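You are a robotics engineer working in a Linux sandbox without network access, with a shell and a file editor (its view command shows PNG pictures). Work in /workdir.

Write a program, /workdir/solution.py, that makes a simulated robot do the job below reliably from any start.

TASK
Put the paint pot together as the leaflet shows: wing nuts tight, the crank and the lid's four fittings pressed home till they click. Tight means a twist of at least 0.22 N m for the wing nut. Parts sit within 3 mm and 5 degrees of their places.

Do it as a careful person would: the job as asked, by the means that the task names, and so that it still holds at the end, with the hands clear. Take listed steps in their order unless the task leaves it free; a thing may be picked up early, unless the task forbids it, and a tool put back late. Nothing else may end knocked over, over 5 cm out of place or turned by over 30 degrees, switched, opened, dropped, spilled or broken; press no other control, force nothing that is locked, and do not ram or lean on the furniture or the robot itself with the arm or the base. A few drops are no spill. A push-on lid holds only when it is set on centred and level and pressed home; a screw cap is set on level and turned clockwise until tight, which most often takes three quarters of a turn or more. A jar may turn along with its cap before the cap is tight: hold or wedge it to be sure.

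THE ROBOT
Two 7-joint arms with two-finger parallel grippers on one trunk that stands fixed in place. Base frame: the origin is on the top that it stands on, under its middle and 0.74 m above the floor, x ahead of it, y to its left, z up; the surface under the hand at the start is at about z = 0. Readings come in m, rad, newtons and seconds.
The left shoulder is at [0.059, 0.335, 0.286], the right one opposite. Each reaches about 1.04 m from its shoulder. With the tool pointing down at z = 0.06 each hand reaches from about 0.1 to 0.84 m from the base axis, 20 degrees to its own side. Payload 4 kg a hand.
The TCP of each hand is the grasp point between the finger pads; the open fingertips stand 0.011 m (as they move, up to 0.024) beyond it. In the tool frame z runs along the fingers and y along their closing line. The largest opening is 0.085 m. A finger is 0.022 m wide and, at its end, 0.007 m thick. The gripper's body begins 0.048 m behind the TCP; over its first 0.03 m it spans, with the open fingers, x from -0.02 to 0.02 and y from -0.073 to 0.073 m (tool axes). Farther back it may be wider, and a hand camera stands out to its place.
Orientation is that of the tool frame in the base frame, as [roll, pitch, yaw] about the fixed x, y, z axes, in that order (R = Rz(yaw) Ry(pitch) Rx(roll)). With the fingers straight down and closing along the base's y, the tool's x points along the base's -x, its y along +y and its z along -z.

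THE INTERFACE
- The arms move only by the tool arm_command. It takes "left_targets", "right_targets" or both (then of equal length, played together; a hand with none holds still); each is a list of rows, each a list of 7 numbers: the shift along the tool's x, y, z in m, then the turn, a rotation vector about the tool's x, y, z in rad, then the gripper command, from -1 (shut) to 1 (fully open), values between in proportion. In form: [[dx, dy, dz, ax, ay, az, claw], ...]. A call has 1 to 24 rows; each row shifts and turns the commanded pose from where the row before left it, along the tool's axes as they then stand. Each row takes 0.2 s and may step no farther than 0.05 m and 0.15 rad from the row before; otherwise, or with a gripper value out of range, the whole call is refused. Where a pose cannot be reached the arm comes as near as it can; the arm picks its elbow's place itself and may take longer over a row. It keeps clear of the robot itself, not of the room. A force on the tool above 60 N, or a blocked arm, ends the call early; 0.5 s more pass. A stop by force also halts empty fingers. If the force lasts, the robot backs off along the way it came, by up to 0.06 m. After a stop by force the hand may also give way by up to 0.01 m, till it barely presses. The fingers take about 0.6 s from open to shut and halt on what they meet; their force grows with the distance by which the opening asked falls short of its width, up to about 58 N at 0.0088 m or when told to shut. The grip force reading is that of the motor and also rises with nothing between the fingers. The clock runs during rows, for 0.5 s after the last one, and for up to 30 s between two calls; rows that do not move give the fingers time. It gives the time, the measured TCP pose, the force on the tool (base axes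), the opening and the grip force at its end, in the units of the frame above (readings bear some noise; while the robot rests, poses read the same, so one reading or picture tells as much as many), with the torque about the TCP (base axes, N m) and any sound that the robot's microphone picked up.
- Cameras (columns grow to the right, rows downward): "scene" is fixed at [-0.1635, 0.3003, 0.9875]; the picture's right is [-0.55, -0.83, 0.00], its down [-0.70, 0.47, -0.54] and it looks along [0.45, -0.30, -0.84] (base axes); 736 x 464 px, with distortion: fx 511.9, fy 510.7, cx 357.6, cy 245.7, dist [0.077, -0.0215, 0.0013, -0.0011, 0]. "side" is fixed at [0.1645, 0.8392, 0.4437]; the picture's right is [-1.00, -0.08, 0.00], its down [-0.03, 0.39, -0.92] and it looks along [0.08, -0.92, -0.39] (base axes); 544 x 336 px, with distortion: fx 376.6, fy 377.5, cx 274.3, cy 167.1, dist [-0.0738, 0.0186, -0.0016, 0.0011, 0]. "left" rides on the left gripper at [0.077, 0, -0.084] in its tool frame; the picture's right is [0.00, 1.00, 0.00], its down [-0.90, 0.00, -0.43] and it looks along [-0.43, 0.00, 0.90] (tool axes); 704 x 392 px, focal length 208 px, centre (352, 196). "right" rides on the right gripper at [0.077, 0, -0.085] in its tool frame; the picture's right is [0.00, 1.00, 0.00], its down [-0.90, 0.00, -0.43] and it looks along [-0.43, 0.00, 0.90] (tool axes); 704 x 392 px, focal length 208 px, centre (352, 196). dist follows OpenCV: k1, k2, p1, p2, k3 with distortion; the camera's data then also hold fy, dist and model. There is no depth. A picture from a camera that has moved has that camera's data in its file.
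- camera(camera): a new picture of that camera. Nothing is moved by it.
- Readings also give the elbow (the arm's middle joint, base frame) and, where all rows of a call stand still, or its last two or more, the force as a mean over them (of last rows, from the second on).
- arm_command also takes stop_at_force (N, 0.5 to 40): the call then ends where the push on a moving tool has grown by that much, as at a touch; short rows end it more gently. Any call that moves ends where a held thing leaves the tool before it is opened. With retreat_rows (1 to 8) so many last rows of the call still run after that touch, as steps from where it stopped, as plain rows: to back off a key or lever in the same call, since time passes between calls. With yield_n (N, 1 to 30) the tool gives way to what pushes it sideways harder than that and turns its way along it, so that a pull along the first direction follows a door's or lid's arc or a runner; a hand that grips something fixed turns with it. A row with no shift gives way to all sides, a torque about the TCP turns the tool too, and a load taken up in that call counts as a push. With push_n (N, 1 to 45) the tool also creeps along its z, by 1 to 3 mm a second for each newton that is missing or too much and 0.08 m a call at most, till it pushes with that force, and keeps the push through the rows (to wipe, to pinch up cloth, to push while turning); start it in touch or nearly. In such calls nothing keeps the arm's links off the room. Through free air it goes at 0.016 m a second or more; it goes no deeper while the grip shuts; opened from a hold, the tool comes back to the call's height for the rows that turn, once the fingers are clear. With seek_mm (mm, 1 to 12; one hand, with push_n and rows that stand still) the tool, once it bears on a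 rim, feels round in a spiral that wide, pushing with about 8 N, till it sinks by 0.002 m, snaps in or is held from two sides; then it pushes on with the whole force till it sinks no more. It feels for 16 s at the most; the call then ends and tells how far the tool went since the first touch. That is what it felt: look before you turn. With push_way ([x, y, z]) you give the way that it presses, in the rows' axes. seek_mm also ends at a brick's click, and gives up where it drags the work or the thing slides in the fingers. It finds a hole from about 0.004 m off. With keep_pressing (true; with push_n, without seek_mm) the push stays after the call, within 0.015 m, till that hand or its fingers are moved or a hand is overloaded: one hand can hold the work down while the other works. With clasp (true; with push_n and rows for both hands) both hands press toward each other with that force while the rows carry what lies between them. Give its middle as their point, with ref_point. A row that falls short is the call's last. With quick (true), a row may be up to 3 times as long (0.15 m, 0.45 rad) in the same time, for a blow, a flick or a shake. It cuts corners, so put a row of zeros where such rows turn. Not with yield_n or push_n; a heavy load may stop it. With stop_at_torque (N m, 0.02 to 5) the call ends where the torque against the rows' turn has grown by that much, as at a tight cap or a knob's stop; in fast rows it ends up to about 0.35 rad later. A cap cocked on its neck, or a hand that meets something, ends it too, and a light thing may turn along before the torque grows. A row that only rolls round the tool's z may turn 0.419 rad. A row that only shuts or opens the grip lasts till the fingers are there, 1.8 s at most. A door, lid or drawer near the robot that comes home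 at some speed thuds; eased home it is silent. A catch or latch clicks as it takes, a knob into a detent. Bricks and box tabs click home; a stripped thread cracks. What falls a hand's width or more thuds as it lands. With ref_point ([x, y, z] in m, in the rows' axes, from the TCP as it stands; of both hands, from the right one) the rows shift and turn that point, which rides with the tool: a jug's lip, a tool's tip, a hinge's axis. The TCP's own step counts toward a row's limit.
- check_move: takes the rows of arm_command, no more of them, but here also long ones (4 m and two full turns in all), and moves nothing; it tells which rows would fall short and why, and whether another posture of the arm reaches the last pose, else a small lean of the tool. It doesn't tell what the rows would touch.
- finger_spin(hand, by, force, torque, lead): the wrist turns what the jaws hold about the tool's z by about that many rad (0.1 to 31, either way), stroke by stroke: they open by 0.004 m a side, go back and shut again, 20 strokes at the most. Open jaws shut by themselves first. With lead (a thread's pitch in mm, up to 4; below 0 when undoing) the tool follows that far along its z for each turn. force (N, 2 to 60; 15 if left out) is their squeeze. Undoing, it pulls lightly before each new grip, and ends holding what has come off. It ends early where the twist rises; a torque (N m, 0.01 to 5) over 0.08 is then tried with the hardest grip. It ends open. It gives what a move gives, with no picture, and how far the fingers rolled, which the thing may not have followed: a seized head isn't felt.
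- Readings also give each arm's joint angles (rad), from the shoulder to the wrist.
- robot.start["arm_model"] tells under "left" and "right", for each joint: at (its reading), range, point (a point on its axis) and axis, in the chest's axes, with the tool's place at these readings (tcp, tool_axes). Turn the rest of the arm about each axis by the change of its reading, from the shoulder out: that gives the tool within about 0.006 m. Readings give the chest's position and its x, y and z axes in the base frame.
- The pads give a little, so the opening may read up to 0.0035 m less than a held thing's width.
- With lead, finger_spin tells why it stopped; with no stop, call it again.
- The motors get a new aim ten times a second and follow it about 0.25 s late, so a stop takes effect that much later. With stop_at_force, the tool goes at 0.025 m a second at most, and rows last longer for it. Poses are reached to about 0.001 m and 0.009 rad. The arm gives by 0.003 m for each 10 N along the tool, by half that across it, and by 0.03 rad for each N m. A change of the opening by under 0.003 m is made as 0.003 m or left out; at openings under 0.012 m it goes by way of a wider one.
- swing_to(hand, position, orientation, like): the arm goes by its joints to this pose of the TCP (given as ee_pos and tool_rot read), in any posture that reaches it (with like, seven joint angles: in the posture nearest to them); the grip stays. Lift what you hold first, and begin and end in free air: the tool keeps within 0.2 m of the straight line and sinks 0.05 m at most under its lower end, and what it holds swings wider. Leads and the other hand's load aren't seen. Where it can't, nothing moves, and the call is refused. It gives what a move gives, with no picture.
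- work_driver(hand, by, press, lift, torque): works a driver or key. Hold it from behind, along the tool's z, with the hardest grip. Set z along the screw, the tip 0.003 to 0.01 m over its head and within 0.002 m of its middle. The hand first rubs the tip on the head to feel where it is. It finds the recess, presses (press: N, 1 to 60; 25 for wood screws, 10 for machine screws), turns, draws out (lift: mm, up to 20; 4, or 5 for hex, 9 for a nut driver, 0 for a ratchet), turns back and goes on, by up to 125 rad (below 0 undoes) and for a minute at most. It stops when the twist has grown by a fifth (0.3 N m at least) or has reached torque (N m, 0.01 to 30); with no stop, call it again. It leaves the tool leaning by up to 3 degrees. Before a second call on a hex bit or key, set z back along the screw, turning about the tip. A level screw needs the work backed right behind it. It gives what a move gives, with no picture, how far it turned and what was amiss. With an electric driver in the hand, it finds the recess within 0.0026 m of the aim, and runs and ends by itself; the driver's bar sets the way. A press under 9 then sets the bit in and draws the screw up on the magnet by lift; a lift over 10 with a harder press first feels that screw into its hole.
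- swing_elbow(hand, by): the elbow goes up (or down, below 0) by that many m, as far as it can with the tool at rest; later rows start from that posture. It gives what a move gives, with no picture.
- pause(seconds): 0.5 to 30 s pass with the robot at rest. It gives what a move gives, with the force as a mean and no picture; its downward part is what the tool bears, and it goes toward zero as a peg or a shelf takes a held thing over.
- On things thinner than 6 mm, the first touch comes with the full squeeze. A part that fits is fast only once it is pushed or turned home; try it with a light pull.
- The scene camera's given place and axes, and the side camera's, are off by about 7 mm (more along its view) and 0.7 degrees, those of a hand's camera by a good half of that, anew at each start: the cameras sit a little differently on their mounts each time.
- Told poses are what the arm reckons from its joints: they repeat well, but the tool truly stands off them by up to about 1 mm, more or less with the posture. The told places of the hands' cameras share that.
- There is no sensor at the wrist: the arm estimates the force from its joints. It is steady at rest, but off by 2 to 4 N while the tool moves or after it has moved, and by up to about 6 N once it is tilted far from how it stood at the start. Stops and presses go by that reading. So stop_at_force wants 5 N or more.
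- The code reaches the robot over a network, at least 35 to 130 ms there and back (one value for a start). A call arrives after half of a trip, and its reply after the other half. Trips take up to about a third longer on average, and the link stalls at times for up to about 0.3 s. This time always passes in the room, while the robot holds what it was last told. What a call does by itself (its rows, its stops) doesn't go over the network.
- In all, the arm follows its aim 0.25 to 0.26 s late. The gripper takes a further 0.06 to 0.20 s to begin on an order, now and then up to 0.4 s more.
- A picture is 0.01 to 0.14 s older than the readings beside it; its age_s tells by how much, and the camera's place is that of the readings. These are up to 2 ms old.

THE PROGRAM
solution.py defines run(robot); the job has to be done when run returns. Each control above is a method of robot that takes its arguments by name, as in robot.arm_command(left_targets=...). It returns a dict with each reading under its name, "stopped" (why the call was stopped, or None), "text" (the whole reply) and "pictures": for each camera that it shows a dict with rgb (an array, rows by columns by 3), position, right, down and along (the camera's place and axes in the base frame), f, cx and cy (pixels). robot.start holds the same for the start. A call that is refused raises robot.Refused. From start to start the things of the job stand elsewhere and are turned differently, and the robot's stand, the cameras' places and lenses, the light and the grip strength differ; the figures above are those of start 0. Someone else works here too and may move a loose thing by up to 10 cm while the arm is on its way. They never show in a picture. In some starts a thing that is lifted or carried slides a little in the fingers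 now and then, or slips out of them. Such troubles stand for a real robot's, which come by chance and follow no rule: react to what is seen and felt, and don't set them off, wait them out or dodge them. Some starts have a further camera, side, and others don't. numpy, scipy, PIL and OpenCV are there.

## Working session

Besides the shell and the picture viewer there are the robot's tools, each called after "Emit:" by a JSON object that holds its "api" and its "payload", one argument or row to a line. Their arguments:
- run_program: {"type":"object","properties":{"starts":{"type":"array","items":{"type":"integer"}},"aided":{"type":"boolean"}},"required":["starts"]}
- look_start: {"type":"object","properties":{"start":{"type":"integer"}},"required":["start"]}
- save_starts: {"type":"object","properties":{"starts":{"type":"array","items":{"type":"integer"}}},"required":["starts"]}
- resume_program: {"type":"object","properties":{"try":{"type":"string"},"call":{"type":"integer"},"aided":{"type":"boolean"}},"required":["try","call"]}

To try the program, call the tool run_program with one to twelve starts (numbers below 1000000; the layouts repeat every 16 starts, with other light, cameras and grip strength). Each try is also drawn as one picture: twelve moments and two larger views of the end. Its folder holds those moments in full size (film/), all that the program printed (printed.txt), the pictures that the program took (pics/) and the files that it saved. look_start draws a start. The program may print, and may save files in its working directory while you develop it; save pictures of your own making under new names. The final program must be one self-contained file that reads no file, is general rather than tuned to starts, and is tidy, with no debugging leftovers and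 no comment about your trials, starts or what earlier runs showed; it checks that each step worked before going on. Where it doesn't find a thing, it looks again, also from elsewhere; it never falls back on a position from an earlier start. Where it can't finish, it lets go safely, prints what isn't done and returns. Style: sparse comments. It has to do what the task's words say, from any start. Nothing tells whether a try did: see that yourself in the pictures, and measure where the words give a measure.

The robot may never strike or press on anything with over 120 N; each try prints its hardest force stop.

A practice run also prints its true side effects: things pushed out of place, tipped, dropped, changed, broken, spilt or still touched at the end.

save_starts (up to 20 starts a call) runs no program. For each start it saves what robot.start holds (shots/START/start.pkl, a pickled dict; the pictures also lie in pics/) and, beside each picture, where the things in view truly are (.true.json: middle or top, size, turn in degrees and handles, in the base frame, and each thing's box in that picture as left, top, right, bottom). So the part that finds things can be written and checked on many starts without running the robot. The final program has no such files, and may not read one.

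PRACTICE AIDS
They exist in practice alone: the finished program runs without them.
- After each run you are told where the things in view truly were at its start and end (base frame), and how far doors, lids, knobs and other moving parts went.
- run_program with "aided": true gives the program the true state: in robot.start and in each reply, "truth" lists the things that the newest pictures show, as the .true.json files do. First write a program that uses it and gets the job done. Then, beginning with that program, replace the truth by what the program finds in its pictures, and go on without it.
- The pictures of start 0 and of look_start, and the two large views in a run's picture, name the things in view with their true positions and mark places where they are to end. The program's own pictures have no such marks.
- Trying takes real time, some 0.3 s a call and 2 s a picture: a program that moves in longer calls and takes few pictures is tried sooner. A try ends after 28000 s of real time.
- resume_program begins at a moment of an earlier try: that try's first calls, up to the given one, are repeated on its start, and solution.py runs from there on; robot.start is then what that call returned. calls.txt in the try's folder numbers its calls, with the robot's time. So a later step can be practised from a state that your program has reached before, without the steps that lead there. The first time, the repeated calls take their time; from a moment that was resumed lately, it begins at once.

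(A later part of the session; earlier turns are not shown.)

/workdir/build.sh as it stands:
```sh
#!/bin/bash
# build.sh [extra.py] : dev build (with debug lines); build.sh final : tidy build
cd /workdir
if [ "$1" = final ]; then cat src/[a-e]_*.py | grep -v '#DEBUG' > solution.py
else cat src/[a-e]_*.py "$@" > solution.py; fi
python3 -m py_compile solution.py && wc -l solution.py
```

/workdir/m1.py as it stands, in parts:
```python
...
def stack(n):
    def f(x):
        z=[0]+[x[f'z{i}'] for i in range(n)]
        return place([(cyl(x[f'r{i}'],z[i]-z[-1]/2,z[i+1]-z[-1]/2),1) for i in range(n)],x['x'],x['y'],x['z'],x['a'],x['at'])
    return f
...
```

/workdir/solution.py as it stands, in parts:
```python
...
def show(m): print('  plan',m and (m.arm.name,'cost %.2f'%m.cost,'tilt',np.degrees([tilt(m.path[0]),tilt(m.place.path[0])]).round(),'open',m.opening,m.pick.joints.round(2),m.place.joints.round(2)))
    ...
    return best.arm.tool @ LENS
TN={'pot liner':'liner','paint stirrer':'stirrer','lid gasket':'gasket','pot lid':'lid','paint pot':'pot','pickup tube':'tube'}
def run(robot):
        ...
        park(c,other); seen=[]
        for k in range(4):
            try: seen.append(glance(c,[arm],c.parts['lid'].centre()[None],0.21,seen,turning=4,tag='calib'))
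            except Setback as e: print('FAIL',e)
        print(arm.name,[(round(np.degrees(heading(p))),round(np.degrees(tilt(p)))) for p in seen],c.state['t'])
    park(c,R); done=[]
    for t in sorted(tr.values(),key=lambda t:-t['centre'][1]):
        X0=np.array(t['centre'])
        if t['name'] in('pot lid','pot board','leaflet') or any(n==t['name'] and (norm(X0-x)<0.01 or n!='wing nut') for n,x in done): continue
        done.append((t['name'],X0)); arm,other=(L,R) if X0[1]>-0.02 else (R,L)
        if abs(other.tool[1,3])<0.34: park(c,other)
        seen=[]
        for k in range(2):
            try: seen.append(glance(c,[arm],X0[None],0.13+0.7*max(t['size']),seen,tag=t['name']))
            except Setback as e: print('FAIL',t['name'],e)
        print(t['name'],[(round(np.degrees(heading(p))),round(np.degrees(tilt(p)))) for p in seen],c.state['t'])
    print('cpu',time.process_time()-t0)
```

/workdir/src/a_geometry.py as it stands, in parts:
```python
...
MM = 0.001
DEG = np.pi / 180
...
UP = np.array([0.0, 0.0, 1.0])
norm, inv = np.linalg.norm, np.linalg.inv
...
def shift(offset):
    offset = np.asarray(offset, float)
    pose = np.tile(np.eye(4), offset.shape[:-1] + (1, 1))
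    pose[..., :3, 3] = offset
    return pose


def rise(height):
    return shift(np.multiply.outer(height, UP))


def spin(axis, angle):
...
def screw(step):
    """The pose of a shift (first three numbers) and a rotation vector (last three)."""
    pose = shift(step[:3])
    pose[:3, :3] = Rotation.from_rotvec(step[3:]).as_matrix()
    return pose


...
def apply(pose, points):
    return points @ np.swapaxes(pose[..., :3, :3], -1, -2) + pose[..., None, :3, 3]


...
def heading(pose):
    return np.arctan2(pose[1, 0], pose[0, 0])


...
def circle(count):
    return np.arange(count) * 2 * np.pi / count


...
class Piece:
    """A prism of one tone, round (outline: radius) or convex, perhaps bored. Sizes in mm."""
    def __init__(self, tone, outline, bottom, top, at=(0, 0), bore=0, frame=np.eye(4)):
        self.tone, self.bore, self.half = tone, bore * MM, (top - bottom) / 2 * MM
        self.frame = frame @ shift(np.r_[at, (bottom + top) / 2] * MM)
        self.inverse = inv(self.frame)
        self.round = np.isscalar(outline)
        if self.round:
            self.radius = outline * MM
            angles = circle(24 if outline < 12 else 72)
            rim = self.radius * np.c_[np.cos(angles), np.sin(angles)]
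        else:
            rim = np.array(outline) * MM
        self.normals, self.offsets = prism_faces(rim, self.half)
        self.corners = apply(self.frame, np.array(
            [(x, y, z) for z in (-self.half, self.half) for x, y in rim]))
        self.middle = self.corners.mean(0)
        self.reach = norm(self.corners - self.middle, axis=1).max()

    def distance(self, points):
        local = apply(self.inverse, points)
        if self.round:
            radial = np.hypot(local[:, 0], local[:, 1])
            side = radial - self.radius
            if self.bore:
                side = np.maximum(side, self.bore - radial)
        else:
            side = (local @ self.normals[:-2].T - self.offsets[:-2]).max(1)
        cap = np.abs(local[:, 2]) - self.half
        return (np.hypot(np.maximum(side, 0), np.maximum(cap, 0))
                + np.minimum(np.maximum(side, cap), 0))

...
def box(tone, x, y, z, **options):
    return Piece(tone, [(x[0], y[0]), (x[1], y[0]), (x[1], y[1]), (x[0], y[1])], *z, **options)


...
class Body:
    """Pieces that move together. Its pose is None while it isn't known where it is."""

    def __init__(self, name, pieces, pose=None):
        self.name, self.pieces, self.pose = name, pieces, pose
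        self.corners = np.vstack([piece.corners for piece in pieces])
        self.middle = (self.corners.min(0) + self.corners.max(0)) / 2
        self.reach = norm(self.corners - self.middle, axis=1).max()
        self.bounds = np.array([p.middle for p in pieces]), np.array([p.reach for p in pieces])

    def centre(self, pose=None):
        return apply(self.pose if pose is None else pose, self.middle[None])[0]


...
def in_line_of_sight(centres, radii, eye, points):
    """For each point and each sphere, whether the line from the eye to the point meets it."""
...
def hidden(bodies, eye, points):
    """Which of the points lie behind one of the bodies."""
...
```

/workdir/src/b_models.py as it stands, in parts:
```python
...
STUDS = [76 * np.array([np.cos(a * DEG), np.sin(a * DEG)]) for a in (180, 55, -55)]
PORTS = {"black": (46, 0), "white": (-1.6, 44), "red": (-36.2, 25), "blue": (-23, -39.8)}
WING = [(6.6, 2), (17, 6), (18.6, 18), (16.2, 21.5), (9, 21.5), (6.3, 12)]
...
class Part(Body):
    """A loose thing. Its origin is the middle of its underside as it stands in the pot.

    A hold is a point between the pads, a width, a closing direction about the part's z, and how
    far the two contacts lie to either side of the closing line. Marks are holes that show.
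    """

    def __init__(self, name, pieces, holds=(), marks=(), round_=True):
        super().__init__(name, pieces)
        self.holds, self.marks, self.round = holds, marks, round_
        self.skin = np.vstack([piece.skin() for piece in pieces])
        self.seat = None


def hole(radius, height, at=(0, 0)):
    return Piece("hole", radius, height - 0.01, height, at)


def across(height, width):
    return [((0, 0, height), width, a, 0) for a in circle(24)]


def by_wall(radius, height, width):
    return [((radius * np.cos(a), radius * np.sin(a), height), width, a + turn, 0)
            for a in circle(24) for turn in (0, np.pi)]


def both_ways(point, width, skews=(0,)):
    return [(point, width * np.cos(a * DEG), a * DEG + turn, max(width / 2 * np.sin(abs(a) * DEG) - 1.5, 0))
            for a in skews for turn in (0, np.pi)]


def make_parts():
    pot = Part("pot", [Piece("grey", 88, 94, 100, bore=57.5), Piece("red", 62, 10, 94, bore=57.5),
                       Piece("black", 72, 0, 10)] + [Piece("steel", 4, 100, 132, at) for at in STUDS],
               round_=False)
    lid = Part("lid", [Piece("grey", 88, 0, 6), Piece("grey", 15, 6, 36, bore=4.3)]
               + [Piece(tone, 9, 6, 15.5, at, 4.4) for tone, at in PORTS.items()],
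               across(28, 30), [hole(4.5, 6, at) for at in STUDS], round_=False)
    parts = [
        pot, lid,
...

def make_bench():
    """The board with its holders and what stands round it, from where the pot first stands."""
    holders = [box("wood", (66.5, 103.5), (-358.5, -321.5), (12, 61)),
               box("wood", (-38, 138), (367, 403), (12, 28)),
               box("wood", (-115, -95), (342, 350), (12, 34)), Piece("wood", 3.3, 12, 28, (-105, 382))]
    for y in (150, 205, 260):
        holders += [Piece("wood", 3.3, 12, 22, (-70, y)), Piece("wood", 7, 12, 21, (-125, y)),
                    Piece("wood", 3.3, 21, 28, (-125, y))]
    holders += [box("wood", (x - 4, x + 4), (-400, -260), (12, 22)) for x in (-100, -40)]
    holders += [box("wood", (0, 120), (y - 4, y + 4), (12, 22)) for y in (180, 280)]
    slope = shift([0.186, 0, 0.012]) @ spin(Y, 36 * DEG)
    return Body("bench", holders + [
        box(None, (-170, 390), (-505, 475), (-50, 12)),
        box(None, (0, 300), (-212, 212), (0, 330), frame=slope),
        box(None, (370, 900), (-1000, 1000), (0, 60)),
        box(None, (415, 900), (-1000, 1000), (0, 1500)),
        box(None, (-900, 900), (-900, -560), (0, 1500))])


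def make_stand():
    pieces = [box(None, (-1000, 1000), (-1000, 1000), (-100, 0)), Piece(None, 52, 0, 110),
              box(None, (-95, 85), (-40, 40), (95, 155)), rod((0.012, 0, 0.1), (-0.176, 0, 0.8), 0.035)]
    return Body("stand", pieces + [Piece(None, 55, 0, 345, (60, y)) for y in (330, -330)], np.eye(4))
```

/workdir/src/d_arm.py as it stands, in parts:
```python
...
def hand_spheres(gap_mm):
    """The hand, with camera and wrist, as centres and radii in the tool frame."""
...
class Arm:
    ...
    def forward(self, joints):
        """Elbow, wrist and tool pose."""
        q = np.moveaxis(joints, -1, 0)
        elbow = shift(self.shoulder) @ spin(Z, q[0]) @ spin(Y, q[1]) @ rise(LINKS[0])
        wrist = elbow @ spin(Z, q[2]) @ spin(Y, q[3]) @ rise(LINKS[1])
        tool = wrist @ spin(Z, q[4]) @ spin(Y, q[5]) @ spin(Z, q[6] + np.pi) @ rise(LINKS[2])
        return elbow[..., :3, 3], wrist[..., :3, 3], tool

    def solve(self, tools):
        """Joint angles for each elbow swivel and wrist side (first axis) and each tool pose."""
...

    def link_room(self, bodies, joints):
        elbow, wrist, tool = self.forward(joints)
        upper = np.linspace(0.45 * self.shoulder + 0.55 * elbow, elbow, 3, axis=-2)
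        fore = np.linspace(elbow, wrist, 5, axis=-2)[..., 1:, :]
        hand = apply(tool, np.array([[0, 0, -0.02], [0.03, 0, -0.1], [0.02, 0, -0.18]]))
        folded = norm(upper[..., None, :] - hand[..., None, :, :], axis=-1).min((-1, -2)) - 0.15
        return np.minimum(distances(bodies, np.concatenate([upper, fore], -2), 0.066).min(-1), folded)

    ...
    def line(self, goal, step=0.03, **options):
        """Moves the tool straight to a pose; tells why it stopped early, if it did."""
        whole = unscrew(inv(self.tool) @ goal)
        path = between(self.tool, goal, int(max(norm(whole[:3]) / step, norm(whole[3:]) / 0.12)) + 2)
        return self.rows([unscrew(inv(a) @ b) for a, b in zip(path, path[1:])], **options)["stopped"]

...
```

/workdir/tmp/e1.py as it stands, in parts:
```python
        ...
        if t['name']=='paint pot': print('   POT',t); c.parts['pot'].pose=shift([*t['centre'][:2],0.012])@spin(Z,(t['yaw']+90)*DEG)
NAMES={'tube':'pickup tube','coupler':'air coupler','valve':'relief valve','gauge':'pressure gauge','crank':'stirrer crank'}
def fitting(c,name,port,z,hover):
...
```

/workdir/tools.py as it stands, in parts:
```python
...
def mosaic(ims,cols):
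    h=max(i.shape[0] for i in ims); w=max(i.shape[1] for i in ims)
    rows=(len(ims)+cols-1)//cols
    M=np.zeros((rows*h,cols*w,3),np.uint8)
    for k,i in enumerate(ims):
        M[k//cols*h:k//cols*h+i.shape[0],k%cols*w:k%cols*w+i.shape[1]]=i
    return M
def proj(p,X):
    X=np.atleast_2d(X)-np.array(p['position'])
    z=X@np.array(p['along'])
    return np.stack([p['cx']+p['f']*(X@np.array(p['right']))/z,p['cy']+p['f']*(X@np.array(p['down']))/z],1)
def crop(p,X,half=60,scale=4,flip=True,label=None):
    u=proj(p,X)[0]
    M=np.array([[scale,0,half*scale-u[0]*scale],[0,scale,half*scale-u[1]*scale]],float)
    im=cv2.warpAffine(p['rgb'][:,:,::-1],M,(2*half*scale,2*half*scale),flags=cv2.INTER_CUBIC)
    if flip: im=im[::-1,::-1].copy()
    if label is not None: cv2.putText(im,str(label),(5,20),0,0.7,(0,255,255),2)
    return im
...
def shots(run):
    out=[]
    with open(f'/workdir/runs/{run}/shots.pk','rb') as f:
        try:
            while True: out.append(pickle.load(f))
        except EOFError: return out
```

View /workdir/tmp/a.png

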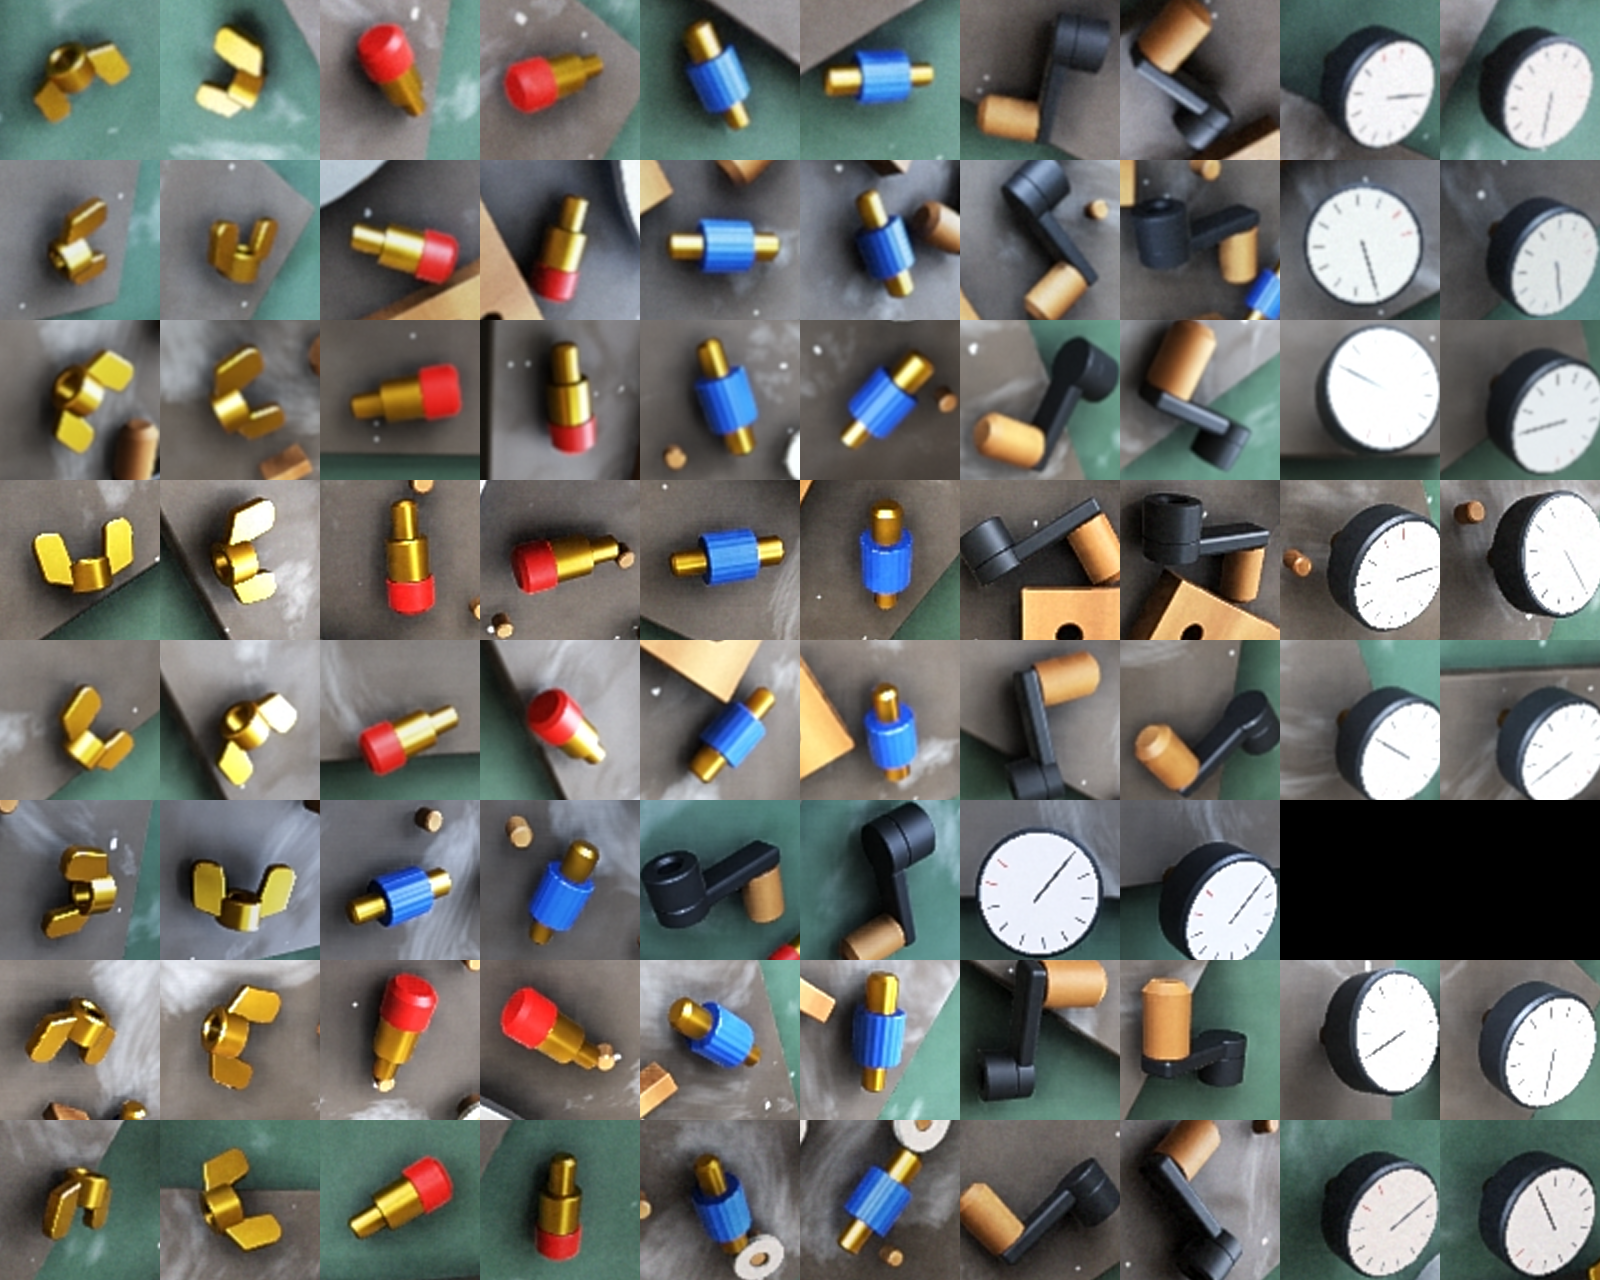

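```bash
cd /workdir; cat > tmp/v2.py <<'EOF'
import sys; sys.path.insert(0,'/workdir')
from tools import *
rows=[]
for r in (16,17,19,23,25,28):
    S=shots(f'022_start{r}'); ims=[]
    for name,half,n in (('paint stirrer',100,2),('pickup tube',100,2),('nylon washer',50,1),('pot liner',100,1),('paint pot',100,2)):
        for s in ([s for s in S if s['tag']==name]*2)[:n]:
            p=s['pic']; T=[t for t in s['truth'] if t['name']==name]
            if not T: continue
            t=min(T,key=lambda t:np.linalg.norm(proj(p,t['centre'])[0]-[352,140]))
            ims.append(crop(p,t['centre'],half,100//half,False))
    rows+= (ims+[np.zeros((200,200,3),np.uint8)]*10)[:8]
cv2.imwrite('tmp/a.png',mosaic(rows,8))
EOF
python3 tmp/v2.py
```

```text
(no output)
```

View /workdir/tmp/a.png

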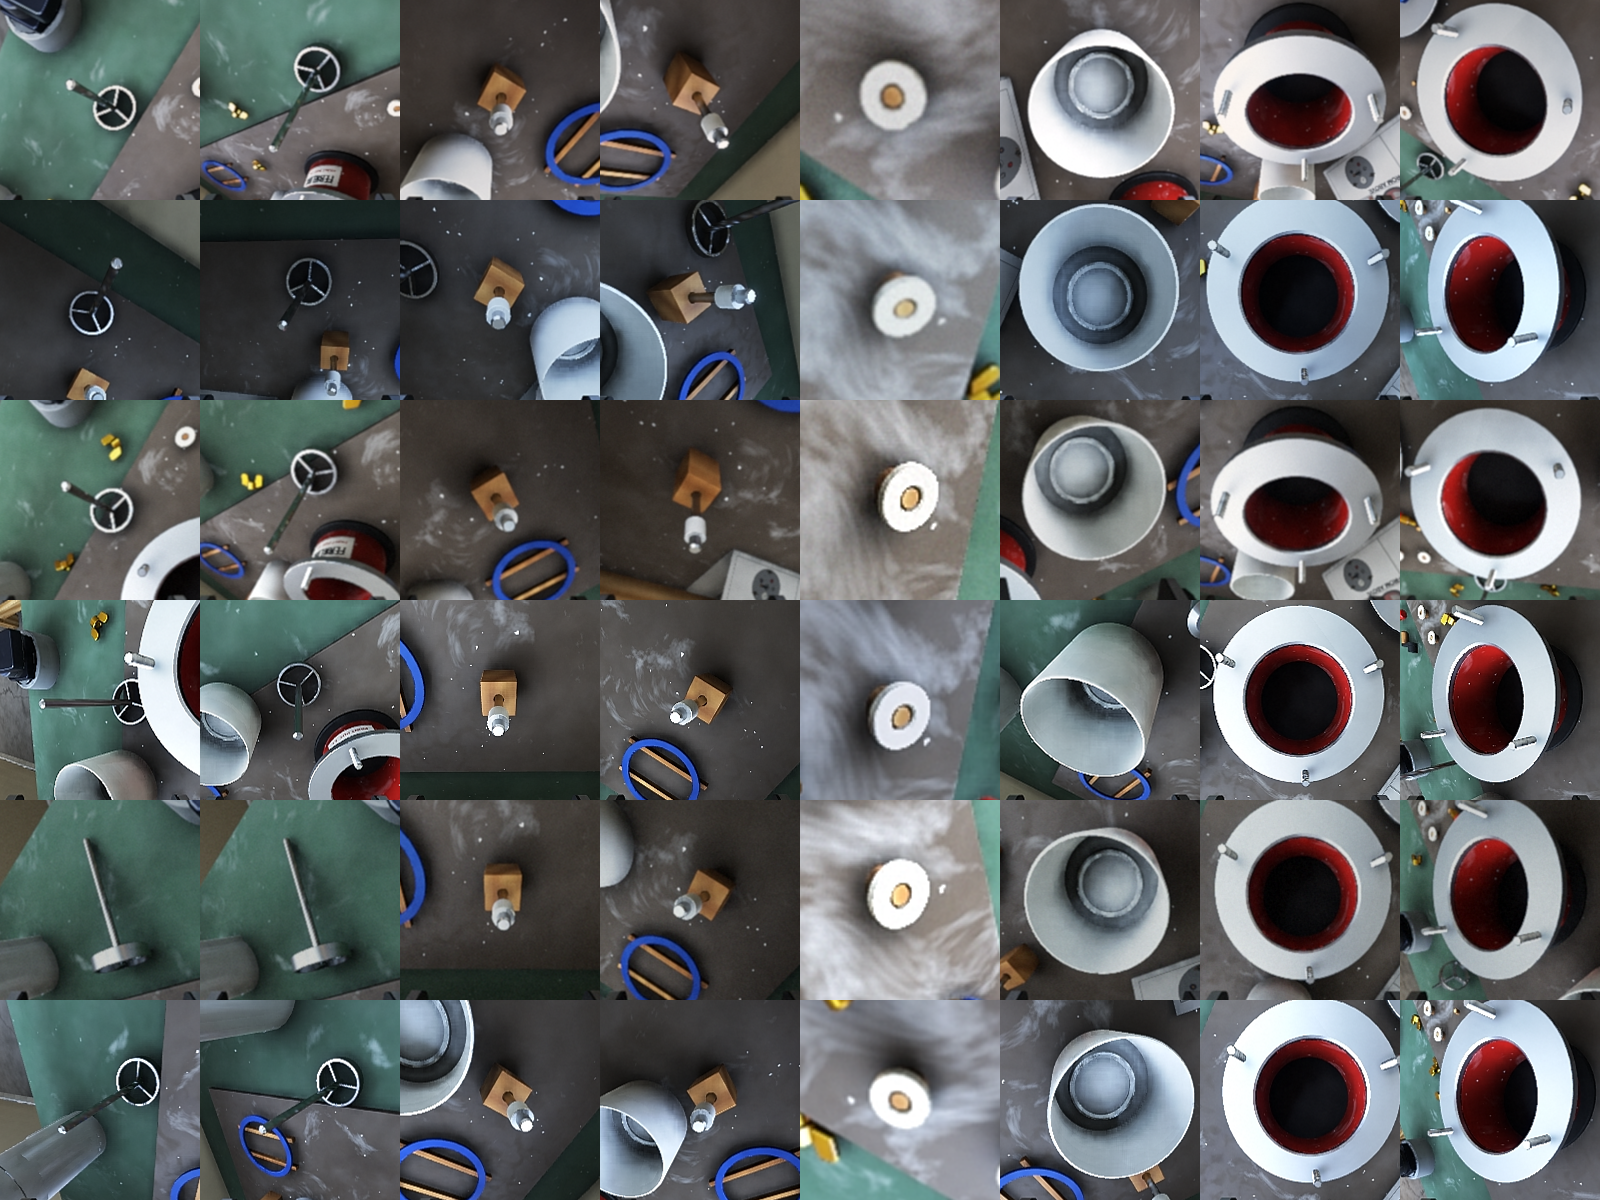

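```bash
cd /workdir; python3 - <<'EOF'
s=open('src/a_geometry.py').read()
s=s.replace('''        if self.round:
            radial = np.hypot(local[:, 0], local[:, 1])
            side = radial - self.radius
            if self.bore:
                side = np.maximum(side, self.bore - radial)
        else:
            side = (local @ self.normals[:-2].T - self.offsets[:-2]).max(1)
''','''        radial = np.hypot(local[:, 0], local[:, 1])
        side = radial - self.radius if self.round else (local @ self.normals[:-2].T - self.offsets[:-2]).max(1)
        if self.bore:
            side = np.maximum(side, self.bore - radial)
''')
s=s.replace('''    def __init__(self, name, pieces, pose=None):
        self.name, self.pieces, self.pose = name, pieces, pose
''','''    def __init__(self, name, pieces, pose=None, marks=(), rests=((0, 0),), round_=False):
        self.name, self.pieces, self.pose, self.marks, self.round = name, pieces, pose, list(marks), round_
''')
s=s.replace('''        self.bounds = np.array([p.middle for p in pieces]), np.array([p.reach for p in pieces])
''','''        self.bounds = np.array([p.middle for p in pieces]), np.array([p.reach for p in pieces])
        turns = [spin(Y, tip * DEG) @ spin(Z, roll * DEG) for tip, roll in rests]
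        self.rests = [shift(-apply(turn, self.middle[None])[0] * [1, 1, 0] - UP * apply(turn, self.corners)[:, 2].min())
                      @ turn for turn in turns]
''')
s=s.replace('''    """Pieces that move together. Its pose is None while it isn't known where it is."""
''','''    """Pieces that move together. Its pose is None while it isn't known where it is.

    Marks only show on it. Rests are the ways in which it lies, as a tip and a roll in degrees.
    """
''')
open('src/a_geometry.py','w').write(s)
s=open('src/b_models.py').read()
s=s.replace('''lie to either side of the closing line. Marks are holes that show.''','''lie to either side of the closing line.''')
s=s.replace('''    def __init__(self, name, pieces, holds=(), marks=(), round_=True):
        super().__init__(name, pieces)
        self.holds, self.marks, self.round = holds, marks, round_
''','''    def __init__(self, name, pieces, holds=(), round_=True, **options):
        super().__init__(name, pieces, round_=round_, **options)
        self.holds = holds
''')
a=s.index('def make_parts'); b=s.index('def make_bench')
s=s[:a]+'''def tipped(*angles):
    return [(angle, 0) for angle in angles]


def make_parts():
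    spokes = [box("steel", (0, 27), (-1.5, 1.5), (0, 12), frame=spin(Z, a)) for a in circle(3)]
    parts = [
        Part("pot", [Piece("grey", 88, 94, 100, bore=57.5), Piece("red", 62, 10, 94, bore=57.5),
                     Piece("black", 72, 0, 10)] + [Piece("steel", 4, 100, 132, at) for at in STUDS],
             round_=False),
        Part("lid", [Piece("grey", 88, 0, 6), Piece("grey", 15, 6, 36, bore=4.3)]
             + [Piece(tone, 9, 6, 15.5, at, 4.4) for tone, at in PORTS.items()],
             across(28, 30), marks=[hole(4.5, 6, at) for at in STUDS], round_=False),
        Part("liner", [Piece("white", 55, 0, 97, bore=51), Piece("grey", 51, 0, 4)], by_wall(53, 93, 4),
             rests=tipped(0, 90)),
        Part("stirrer", [Piece("steel", 30, 0, 12, bore=27), Piece("steel", 4, 0, 154)], across(144, 8),
             rests=tipped(0, 100)),
        Part("gasket", [Piece("blue", 67, 0, 6, bore=55)], by_wall(61, 3, 12)),
        Part("tube", [Piece("steel", 4, 0, 90), Piece("white", 9, 90, 108), Piece("steel", 5, 108, 120)],
             across(101, 18), rests=tipped(0, 87)),
        Part("coupler", [Piece("brass", 4, 0, 12), Piece("blue", 9, 12, 30), Piece("brass", 5, 30, 42)],
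             across(24, 18), rests=tipped(90, 0)),
        Part("valve", [Piece("brass", 4, 0, 12), Piece("brass", 6.7, 12, 27), Piece("red", 8.5, 27, 38)],
             across(32, 17), rests=tipped(86, 0, 180)),
        Part("gauge", [Piece("brass", 4, 0, 12), Piece("brass", 7, 12, 24), Piece("black", 20, 24, 40)],
             across(33, 40), marks=[Piece("white", 18.4, 39.99, 40)], rests=tipped(0, 58, 90, 180)),
        Part("crank", [Piece("black", 10, 0, 19), box("black", (0, 43), (-6.3, 6.3), (12, 18.5)),
                       Piece("wood", 8, 18.5, 42, (36, 0))],
             both_ways((36, 0, 33), 16), round_=False, rests=[(90, 90), (90, -90), (0, 0), (20, 0), (153, 0)]),
    ]
    wings = [Piece("brass", WING, -1.5, 1.5, frame=spin(Z, a) @ spin(X, np.pi / 2)) for a in (0, np.pi)]
    for number in (1, 2, 3):
        parts.append(Part(f"washer {number}", [Piece("white", 11, 0, 4, bore=4.5)], across(2, 22)))
        parts.append(Part(f"nut {number}", [Piece("brass", 7.7, 0, 10, bore=4), *wings],
                          both_ways((0, 0, 17.5), 37.2, (0, 10, -10, 19, -19)), round_=False,
                          rests=[(90, 90), (90, 71), (90, 109), (0, 0)]))
    return {part.name: part for part in parts}


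'''+s[b:]
s=s.replace('box("wood", (66.5, 103.5), (-358.5, -321.5), (12, 61)),','box("wood", (-18.5, 18.5), (-18.5, 18.5), (12, 61), at=(85, -340), bore=5),')
s=s.replace('''    spokes = [box("steel", (0, 27), (-1.5, 1.5), (0, 12), frame=spin(Z, a)) for a in circle(3)]\n''','')
open('src/b_models.py','w').write(s)
EOF
cat > src/c_vision.py <<'EOF'


# ---------------------------------------------------------------- seeing

TONES = ["red", "blue", "brass", "wood", "black", "hole", "white", "grey", "steel"]
CELL = 0.0025
LAYER = 0.006


def ramp(value, low, high):
    return np.clip((value - low) / (high - low), 0, 1)


def likeness(rgb, tone, level):
    """How well colours match a tone, from 0 to 1; level is the picture's middling brightness."""
    r, g, b = rgb[..., 0], rgb[..., 1], rgb[..., 2]
    scale = np.maximum(np.maximum(r, g), b) + 15
    yellow = (2 * g - r - b) / scale
    if tone == "red":
        return ramp((r - np.maximum(g, b)) / scale, 0.2, 0.55)
    if tone == "blue":
        return ramp((b - np.maximum(r, g)) / scale, 0.12, 0.45)
    if tone == "brass":
        return ramp((r - b) / scale, 0.1, 0.45) * ramp(yellow, 0.06, 0.22)
    if tone == "wood":
        return ramp((r - b) / scale, 0.2, 0.45) * ramp(np.abs(yellow), 0.3, 0.15)
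    if tone in ("black", "hole"):
        return ramp(np.log(scale / level), *((0.2, -0.5) if tone == "black" else (0.9, 0)))
    return ramp(np.log((np.minimum(np.minimum(r, g), b) + 15) / level), -0.3, min(np.log(250 / level), 0.9))


class Picture:
    def __init__(self, arm, shot, spheres):
        self.arm, self.rgb = arm, shot["rgb"]
        self.told = np.eye(4)
        self.told[:3] = np.transpose([shot[key] for key in ("right", "down", "along", "position")])
        self.lens = np.array([[shot["f"], 0, shot["cx"]], [0, shot["f"], shot["cy"]], [0, 0, 1]])
        self.nudge = np.zeros(6)
        self.level = min(np.median(self.rgb[:230:4, 100:-100:4].max(2)) + 15, 150)
        centres, radii = spheres
        ahead = apply(inv(self.told), centres)
        keep = (norm(ahead, axis=1) > radii + 0.012) & (ahead[:, 2] > -radii) & (radii > 0)
        self.spheres = centres[keep], radii[keep] + 0.0012

    @property
    def pose(self):
        return self.told @ screw(self.arm.mount + self.nudge)

    def project(self, points):
        local = apply(inv(self.pose), points)
        return local @ self.lens[:2].T / np.maximum(local[:, 2:], 0.001), local

    def sees(self, points, bodies):
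        pixels, local = self.project(points)
        seen = (local[:, 2] > 0.02) & (pixels > 3).all(1) & (pixels < np.array(self.rgb.shape[1::-1]) - 4).all(1)
        eye = self.pose[:3, 3]
        seen[seen] = ~in_line_of_sight(*self.spheres, eye, points[seen]).any(1)
        seen[seen] = ~hidden(bodies, eye, points[seen])
        return seen

    def colours(self, pixels):
        return cv2.remap(self.rgb, pixels.astype(np.float32), None, cv2.INTER_LINEAR).astype(np.float32)


@lru_cache(maxsize=None)
def edges_of(body):
    """Every edge of a body, with the planes of the faces to its left and right."""
    table = []
    for piece in body.pieces + body.marks:
        if piece.tone is None:
            continue
        low, high = piece.corners.reshape(2, -1, 3)
        normals = piece.normals @ piece.frame[:3, :3].T
        *sides, top, bottom = np.c_[normals, -piece.offsets - normals @ piece.frame[:3, 3]]
        crisp = piece.tone == "steel" or piece.reach > 0.025
        tone = TONES.index(piece.tone)
        for k in range(len(low)):
            table += [(high[k - 1], high[k], top, sides[k - 1], crisp, tone),
                      (low[k], low[k - 1], bottom, sides[k - 1], crisp, tone),
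                      (low[k], high[k], sides[k - 1], sides[k], False, tone)]
        for face, height in ((top, piece.half), (bottom, -piece.half)) if piece.bore else ():
            angles = circle(len(low) if piece.round else 24) * -np.sign(height)
            rim = apply(piece.frame, np.c_[piece.bore * np.cos(angles), piece.bore * np.sin(angles), 0 * angles + height])
            table += [(a, b, face, [0, 0, 0, -1], False, tone) for a, b in zip(np.roll(rim, 1, 0), rim)]
    return [np.array(column) for column in zip(*table)]


def outline(body, picture, others):
    """Points on the edges that show in a picture, their outward normals there, and their tones."""
    starts, ends, left, right, crisp, tones = edges_of(body)
    eye = inv(body.pose) @ picture.pose[:, 3]
    left, right = left @ eye > 0, right @ eye > 0
    sign = np.where(crisp & left, 1, 1 * left - right)
    starts, ends, tones, sign = (column[sign != 0] for column in (starts, ends, tones, sign))
    (first, near), (last, far) = (picture.project(apply(body.pose, p)) for p in (starts, ends))
    lengths = norm(last - first, axis=1) * (np.minimum(near[:, 2], far[:, 2]) > 0.03) + 1e-9
    total = np.cumsum(lengths)
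    places = np.arange(0.7, total[-1], max(1.4, total[-1] / 500))
    k = np.searchsorted(total, places)
    points = ends[k] + (starts - ends)[k] * ((total[k] - places) / lengths[k])[:, None]
    normals = (last - first)[k, ::-1] * [-1, 1] * (sign / lengths)[k, None]
    seen = picture.sees(apply(body.pose, points), [body] + [other for other in others if other is not body])
    return points[seen], normals[seen], tones[k][seen], seen.mean() if len(seen) else 0.0


def match_edges(body, picture, others, reach):
    """Where the picture has the edges of a body, looking up to reach pixels to either side."""
    points, normals, tones, share = outline(body, picture, others)
    if len(points) < 8:
        return None
    pixels = picture.project(apply(body.pose, points))[0]
    steps = np.arange(-reach - 2, reach + 2.1, 0.5)
    colours = picture.colours(pixels[:, None] + normals[:, None] * steps[:, None])
    like = np.zeros(colours.shape[:2])
    for tone in np.unique(tones):
        like[tones == tone] = likeness(colours[tones == tone], TONES[tone], picture.level)
    inner, outer = colours[:, 2:-6], colours[:, 6:-2]
    contrast = norm(inner - outer, axis=2) / np.sqrt(inner.max(2) + outer.max(2) + 40) / 4
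    steps = steps[4:-4]
    drop = np.maximum(like[:, :-8] - like[:, 8:], 0)
    response = contrast * (0.25 + drop)
    rows = np.arange(len(points))
    peak = np.clip((response * np.exp(-0.3 * (steps / reach) ** 2)).argmax(1), 1, len(steps) - 2)
    before, at, after = (response[rows, peak + k] for k in (-1, 0, 1))
    offsets = steps[peak] + 0.5 * np.clip((after - before) / (4 * at - 2 * before - 2 * after + 1e-6), -1, 1)
    strength = np.minimum(at / 0.5, 1) * (at > 0.95 * np.maximum(before, after))
    return SimpleNamespace(body=body, picture=picture, points=points, normals=normals, share=share,
                           found=pixels + normals * offsets[:, None], strength=strength, offsets=offsets, tones=tones)


def agreement(body, pictures, others):
    """How well the pictures bear out a body's pose, and the most that one of them shows of it."""
    matches = list(filter(None, (match_edges(body, picture, others, 2) for picture in pictures)))
    if not matches:
        return 0.0, 0.0
    marks = np.concatenate([np.sqrt(m.strength) * np.exp(-0.3 * m.offsets ** 2) for m in matches])
    return marks.mean(), max(m.share for m in matches)


def slack(place, height=None, tip=None, turn=None):
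    """How far a pose may be off: mm, mm, degrees, degrees."""
    height, tip = height or place, tip or 2 * place
    return np.array([place * MM, place * MM, height * MM, tip * DEG, tip * DEG, (turn or tip) * DEG])


def fit(slacks, pictures, others, reaches=(6, 4, 3, 2, 2), drift=slack(0.5, tip=0.08), mounts=False):
    """Moves bodies till their edges lie on those in the pictures.

    The cameras may drift a little from their told places, all but the last one. With mounts,
    the way that each camera sits on its hand is found as well.
    """
    slacks = dict(slacks)
    slacks.update({picture: drift for picture in pictures[:-1]})
    if mounts:
        slacks.update({picture.arm: slack(4, tip=0.5) for picture in pictures})
    slot = {thing: slice(6 * k, 6 * k + 6) for k, thing in enumerate(slacks)}
    firmness = np.concatenate(list(slacks.values())) ** -2.0
    moved = np.zeros(len(firmness))
    bodies = [thing for thing in slacks if isinstance(thing, Body)]
    for picture in pictures:
        picture.nudge = np.zeros(6)
    for reach in reaches:
        matches = [match_edges(body, picture, others, reach) for body, picture in product(bodies, pictures)]
        for _ in range(2):
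            system, pull = np.diag(firmness), firmness * moved
            for match in filter(None, matches):
                picture, body = match.picture, match.body
                points = apply(body.pose, match.points)
                pixels, local = picture.project(points)
                misses = ((pixels - match.found) * match.normals).sum(1)
                slope = np.c_[match.normals, -(match.normals * local[:, :2]).sum(1) / local[:, 2]]
                slope *= picture.lens[0, 0] / local[:, 2:]
                world = slope @ picture.pose[:3, :3].T
                rates = np.zeros((len(points), len(moved)))
                rates[:, slot[body]] = np.c_[world, np.cross(points - body.centre(), world)]
                for thing in slot.keys() & {picture, picture.arm}:
                    rates[:, slot[thing]] = -np.c_[slope, np.cross(local, slope)]
                weights = match.strength / (1 + (misses * 3 / reach) ** 2) ** 2 * min(2 / reach, 1) ** 2
                system += rates.T @ (rates * weights[:, None])
                pull += rates.T @ (weights * misses)
            step = -np.linalg.solve(system, pull)
            moved += step
            for thing, where in slot.items():
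                if isinstance(thing, Body):
                    thing.pose = shift(thing.centre()) @ screw(step[where]) @ shift(-thing.centre()) @ thing.pose
                elif isinstance(thing, Picture):
                    thing.nudge = moved[where].copy()
                else:
                    thing.mount = thing.mount + step[where]


@lru_cache(maxsize=None)
def pattern(body, rest):
    """The body from above as it rests: for each tone, points that have it and points just outside."""
    pose = body.rests[rest]
    shown = [piece for piece in body.pieces + body.marks if piece.tone]
    corners = apply(pose, np.vstack([piece.corners for piece in shown]))
    step = 0.0015 if body.reach < 0.1 else 0.003
    xs, ys = (np.arange(corners[:, k].min() - 0.009, corners[:, k].max() + 0.009, step) for k in (X, Y))
    ground = np.stack(np.meshgrid(xs, ys, 0.0), -1).reshape(-1, 3)
    heights, tones = np.zeros(len(ground)), np.full(len(ground), "", object)
    for piece in shown:
        span = apply(pose, piece.corners)
        near = np.flatnonzero((np.abs(ground - span.mean(0)) < np.ptp(span, axis=0))[:, :2].all(1))
        for height in np.arange(span[:, 2].max(), span[:, 2].min() - 0.0001, -0.002):
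            near = near[heights[near] < height + 0.0001]
            inside = near[piece.distance(apply(inv(pose), ground[near] + height * UP)) < 0.0002]
            heights[inside], tones[inside] = height, "grey" if piece.tone in ("white", "steel") else piece.tone
    groups = []
    for tone in sorted(set(tones) - {""}):
        own = np.where(tones == tone, heights, -1).reshape(len(ys), len(xs))
        close, wide = (cv2.dilate(own, cv2.getStructuringElement(cv2.MORPH_ELLIPSE, (size, size))).ravel()
                       for size in (3, 2 * round(0.0075 / step) + 1))
        picks = [np.flatnonzero(tones == tone), np.flatnonzero((close < 0) & (wide >= 0))]
        if len(picks[0]) >= 12:
            picks = [np.random.default_rng(0).permutation(pick)[:40] for pick in picks]
            groups.append((tone, *(ground[pick] + np.outer(z[pick], UP) for pick, z in zip(picks, (heights, wide)))))
    return groups


class Search:
    """Lays pictures onto level planes over an area and slides the patterns of bodies across them."""

    def __init__(self, pictures, low, high):
        self.pictures, self.low = pictures, np.array(low)
        self.shape = tuple(((np.array(high) - low) / CELL).astype(int))
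        self.layer = lru_cache(maxsize=40)(self.layer)
        self.tone_maps, self.screens, self.clear = {}, [], {}

    def layer(self, tone, level):
        if tone not in self.tone_maps:
            self.tone_maps[tone] = [(255 * likeness(p.rgb.astype(np.float32), tone, p.level)).astype(np.uint8)
                                    for p in self.pictures]
        plane = np.array([[0, CELL, self.low[0]], [CELL, 0, self.low[1]], [0, 0, level * LAYER], [0, 0, 1]])
        total, count = np.zeros(self.shape, np.float32), np.full(self.shape, 0.05, np.float32)
        for picture, tones, clear in zip(self.pictures, self.tone_maps[tone], self.clearness((level + 1) // 4)):
            total += clear * cv2.warpPerspective(tones, picture.lens @ (inv(picture.pose) @ plane)[:3], self.shape[::-1],
                                                 flags=cv2.INTER_LINEAR | cv2.WARP_INVERSE_MAP)
            count += clear
        return total / count / 255

    def clearness(self, storey):
        if storey not in self.clear:
            axes = [low + (np.arange(size // 4) + 0.375) * size / (size // 4) * CELL
                    for low, size in zip(self.low, self.shape)]
            grid = np.stack(np.meshgrid(*axes, (4 * storey + 3) * LAYER, indexing="ij"), -1)
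            self.clear[storey] = [p.sees(grid.reshape(-1, 3), self.screens).reshape(grid.shape[:2]).astype(np.float32)
                                  for p in self.pictures]
        return [cv2.resize(clear, self.shape[::-1]) ** 4 for clear in self.clear[storey]]

    def behind(self, screens):
        """Leaves out of each picture what these bodies hide."""
        self.screens, self.clear = screens, {}
        self.layer.cache_clear()

    def mean_at(self, tone, points):
        total = np.zeros(self.shape, np.float32)
        for i, j, level in np.round(points / [CELL, CELL, LAYER]).astype(int).tolist():
            total[max(-i, 0):max(self.shape[0] - i, 0), max(-j, 0):max(self.shape[1] - j, 0)] += self.layer(tone, level)[
                max(i, 0):max(self.shape[0] + i, 0), max(j, 0):max(self.shape[1] + j, 0)]
        return total / len(points)

    def guesses(self, body, floors, turns=None, count=3):
        """Likely poses of a body, the best first."""
        found = []
        for (rest, pose), floor in product(enumerate(body.rests), floors):
            upright = body.round and abs(pose[2, 2]) > 0.99
            yaws = circle(1 if upright else int(np.clip(body.reach * 900, 20, 60))) if turns is None else turns
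            best, best_yaw = np.zeros(self.shape, np.float32), np.zeros(self.shape)
            for yaw in yaws:
                place, score = rise(floor) @ spin(Z, yaw), 1.0
                for tone, inside, outside in pattern(body, rest):
                    score *= 0.1 + np.maximum(self.mean_at(tone, apply(place, inside))
                                              - self.mean_at(tone, apply(place, outside)), 0)
                best_yaw[score > best] = yaw
                best = np.maximum(best, score)
            best **= 1 / len(pattern(body, rest))
            peaks = np.argwhere((best == cv2.dilate(best, np.ones((9, 9)))) & (best > 0.2))
            for i, j in sorted(peaks.tolist(), key=lambda peak: -best[tuple(peak)])[:count]:
                found.append((best[i, j], shift([*(self.low + [i * CELL, j * CELL]), floor]) @ spin(Z, best_yaw[i, j]) @ pose))
        return sorted(found, key=lambda guess: -guess[0])
EOF
python3 - <<'EOF'
s=open('/workdir/src/d_arm.py').read()
s=s.replace('''    def link_room(''','''    def spheres(self):
        """Centres and radii that stand in for the arm in pictures."""
        elbow, wrist, _ = self.forward(self.joints)
        centres, radii = hand_spheres(round(self.gap / MM))
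        links = np.vstack([np.linspace(self.shoulder, elbow, 8), np.linspace(elbow, wrist, 7)])
        return np.vstack([apply(self.tool, centres), links]), np.r_[radii, np.full(len(links), 0.055)]

    def link_room(''')
open('/workdir/src/d_arm.py','w').write(s)
EOF
cat > tmp/off.py <<'EOF'
# offline harness for the vision
import sys,time; sys.path.insert(0,'/workdir')
import tools; from tools import shots,mosaic,pickle
from solution import *
np.set_printoptions(precision=4,suppress=True,linewidth=200)
TN={'pot liner':'liner','paint stirrer':'stirrer','lid gasket':'gasket','pot lid':'lid','paint pot':'pot','pickup tube':'tube','nylon washer':'washer','wing nut':'nut','pressure gauge':'gauge','relief valve':'valve','air coupler':'coupler','stirrer crank':'crank'}
def pics(run):
    S=shots(run); c=SimpleNamespace(state=None); arms={n:Arm(c,n) for n in('left','right')}; out=[]
    for s in S:
        if s['cam'] not in arms: continue
        c.state=s['state']; sp=[a.spheres() for a in arms.values()]
        p=Picture(arms[s['cam']],s['pic'],[np.concatenate(x) for x in zip(*sp)]); p.tag=s['tag']; p.truth=s['truth']; p.tool=arms[s['cam']].tool; p.state=s['state']; out.append(p)
    return out,arms
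def truths(P):
    tr={}
    for p in P:
        for t in p.truth:
            if t['name'] in TN:
                for k in [k for k in tr if k[0]==t['name'] and (t['name'] not in('wing nut','nylon washer') or norm(np.subtract(k[1],t['centre']))<0.01)]: del tr[k]
                tr[(t['name'],tuple(t['centre']))]=t
    return list(tr.values())
def nearest(tr,body,pose=None):
    T=[t for t in tr if TN.get(t['name'])==body.name.split()[0]]
    if not T: return None,np.full(3,9.)
    t=min(T,key=lambda t:norm(t['centre']-body.centre(pose))); return t,body.centre(pose)-t['centre']
def draw(p,bodies,others=(),X=None,half=50,scale=3,label=''):
    u0=p.project((bodies[0].centre() if X is None else np.array(X))[None])[0][0]
    M=np.array([[scale,0,(half-u0[0])*scale],[0,scale,(half-u0[1])*scale]],float)
    im=cv2.warpAffine(np.ascontiguousarray(p.rgb[:,:,::-1]),M,(int(2*half*scale),)*2,flags=cv2.INTER_CUBIC)
    for b in bodies:
        pts=outline(b,p,list(others))[0]
        if len(pts):
            for u in (p.project(apply(b.pose,pts))[0]-u0+half)*scale: cv2.circle(im,(int(u[0]*16),int(u[1]*16)),10,(255,0,255),-1,cv2.LINE_AA,4)
    cv2.putText(im,label,(3,14),0,0.45,(0,255,255),1)
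    return im
EOF
cat > tmp/t.py <<'EOF'
from off import *
for run in sys.argv[1:]:
    P,arms=pics(f'022_start{run}'); SV=[p for p in P if p.tag=='survey']; tr=truths(SV)
    parts=make_parts(); bench=make_bench(); stand=make_stand()
    t=time.process_time(); se=Search(SV,(-0.08,-0.7),(0.64,0.56)); se.behind([stand])
    for n,fl in (('pot',[0.012]),('lid',[0.022])):
        g=se.guesses(parts[n],fl); b=parts[n]; print(n,[(round(float(s),2),(nearest(tr,b,p)[1]*1000).round().tolist(),round(heading(p)/DEG)) for s,p in g],'%.1f'%(time.process_time()-t))
        b.pose=g[0][1]; fit({b:slack(10,1,0.3,10)},SV,[],drift=slack(2,tip=0.3)); print('   ',nearest(tr,b)[1]*1000,heading(b.pose)/DEG,agreement(b,SV,[]),'%.1f'%(time.process_time()-t))
EOF
./build.sh; cd tmp; python3 t.py 16 17 19 23
```

```text
949 solution.py
pot [(0.5, [0.0, 0.0, 0.0], 24), (0.37, [238.0, 40.0, 0.0], 168), (0.35, [233.0, -257.0, 0.0], 156)] 1.9
    [-2.3765  1.1971  0.1042] 24.88337308559682 (np.float64(0.5097730467996738), np.float64(0.67)) 2.0
lid [(0.57, [-5.0, 3.0, 0.0], 0), (0.23, [-102.0, -510.0, 0.0], -78), (0.22, [-37.0, 8.0, 0.0], 42)] 4.5
    [-3.6722  3.12   -0.4579] 0.20240075311607525 (np.float64(0.7555991130915984), np.float64(0.988)) 4.7
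pot [(0.36, [10.0, -5.0, 0.0], 72), (0.36, [215.0, 248.0, 0.0], -66), (0.35, [230.0, 25.0, 0.0], 168)] 1.8
    [ 4.7776 -3.8424  0.8651] 70.26584713226435 (np.float64(0.3860811420339642), np.float64(0.676)) 2.0
lid [(0.43, [2.0, 0.0, 0.0], 0), (0.22, [-160.0, -638.0, 0.0], 138), (0.22, [-160.0, -512.0, 0.0], -12)] 4.7
    [-2.4758 -2.9806  1.5963] 0.10342116221621166 (np.float64(0.7292285590210912), np.float64(1.0)) 4.8
pot [(0.39, [5.0, 3.0, 0.0], 72), (0.35, [260.0, 40.0, 0.0], -60), (0.35, [145.0, 133.0, 0.0], 0)] 1.6
    [4.3439 0.9096 0.8209] 72.58318880295364 (np.float64(0.5368537924211036), np.float64(0.592)) 1.7
lid [(0.66, [5.0, 0.0, 0.0], 0), (0.25, [-30.0, 5.0, 0.0], 48), (0.23, [-158.0, -605.0, 0.0], 108)] 4.7
    [3.5262 1.0765 3.4849] 0.1506506749053689 (np.float64(0.7749905775596323), np.float64(1.0)) 4.8
pot [(0.38, [253.0, 40.0, 0.0], 144), (0.37, [220.0, 33.0, 0.0], 138), (0.36, [163.0, 143.0, 0.0], -24)] 1.8
    [250.2019  39.7702   0.3486] 142.07960102724945 (np.float64(0.248736467857006), np.float64(0.648)) 1.9
lid [(0.56, [2.0, -5.0, 0.0], 0), (0.23, [2.0, 43.0, 0.0], 66), (0.22, [-32.0, 0.0, 0.0], 48)] 5.3
    [ 2.8689 -4.2769  4.5929] -0.18487612410427046 (np.float64(0.7752464499828905), np.float64(0.99)) 5.5
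```

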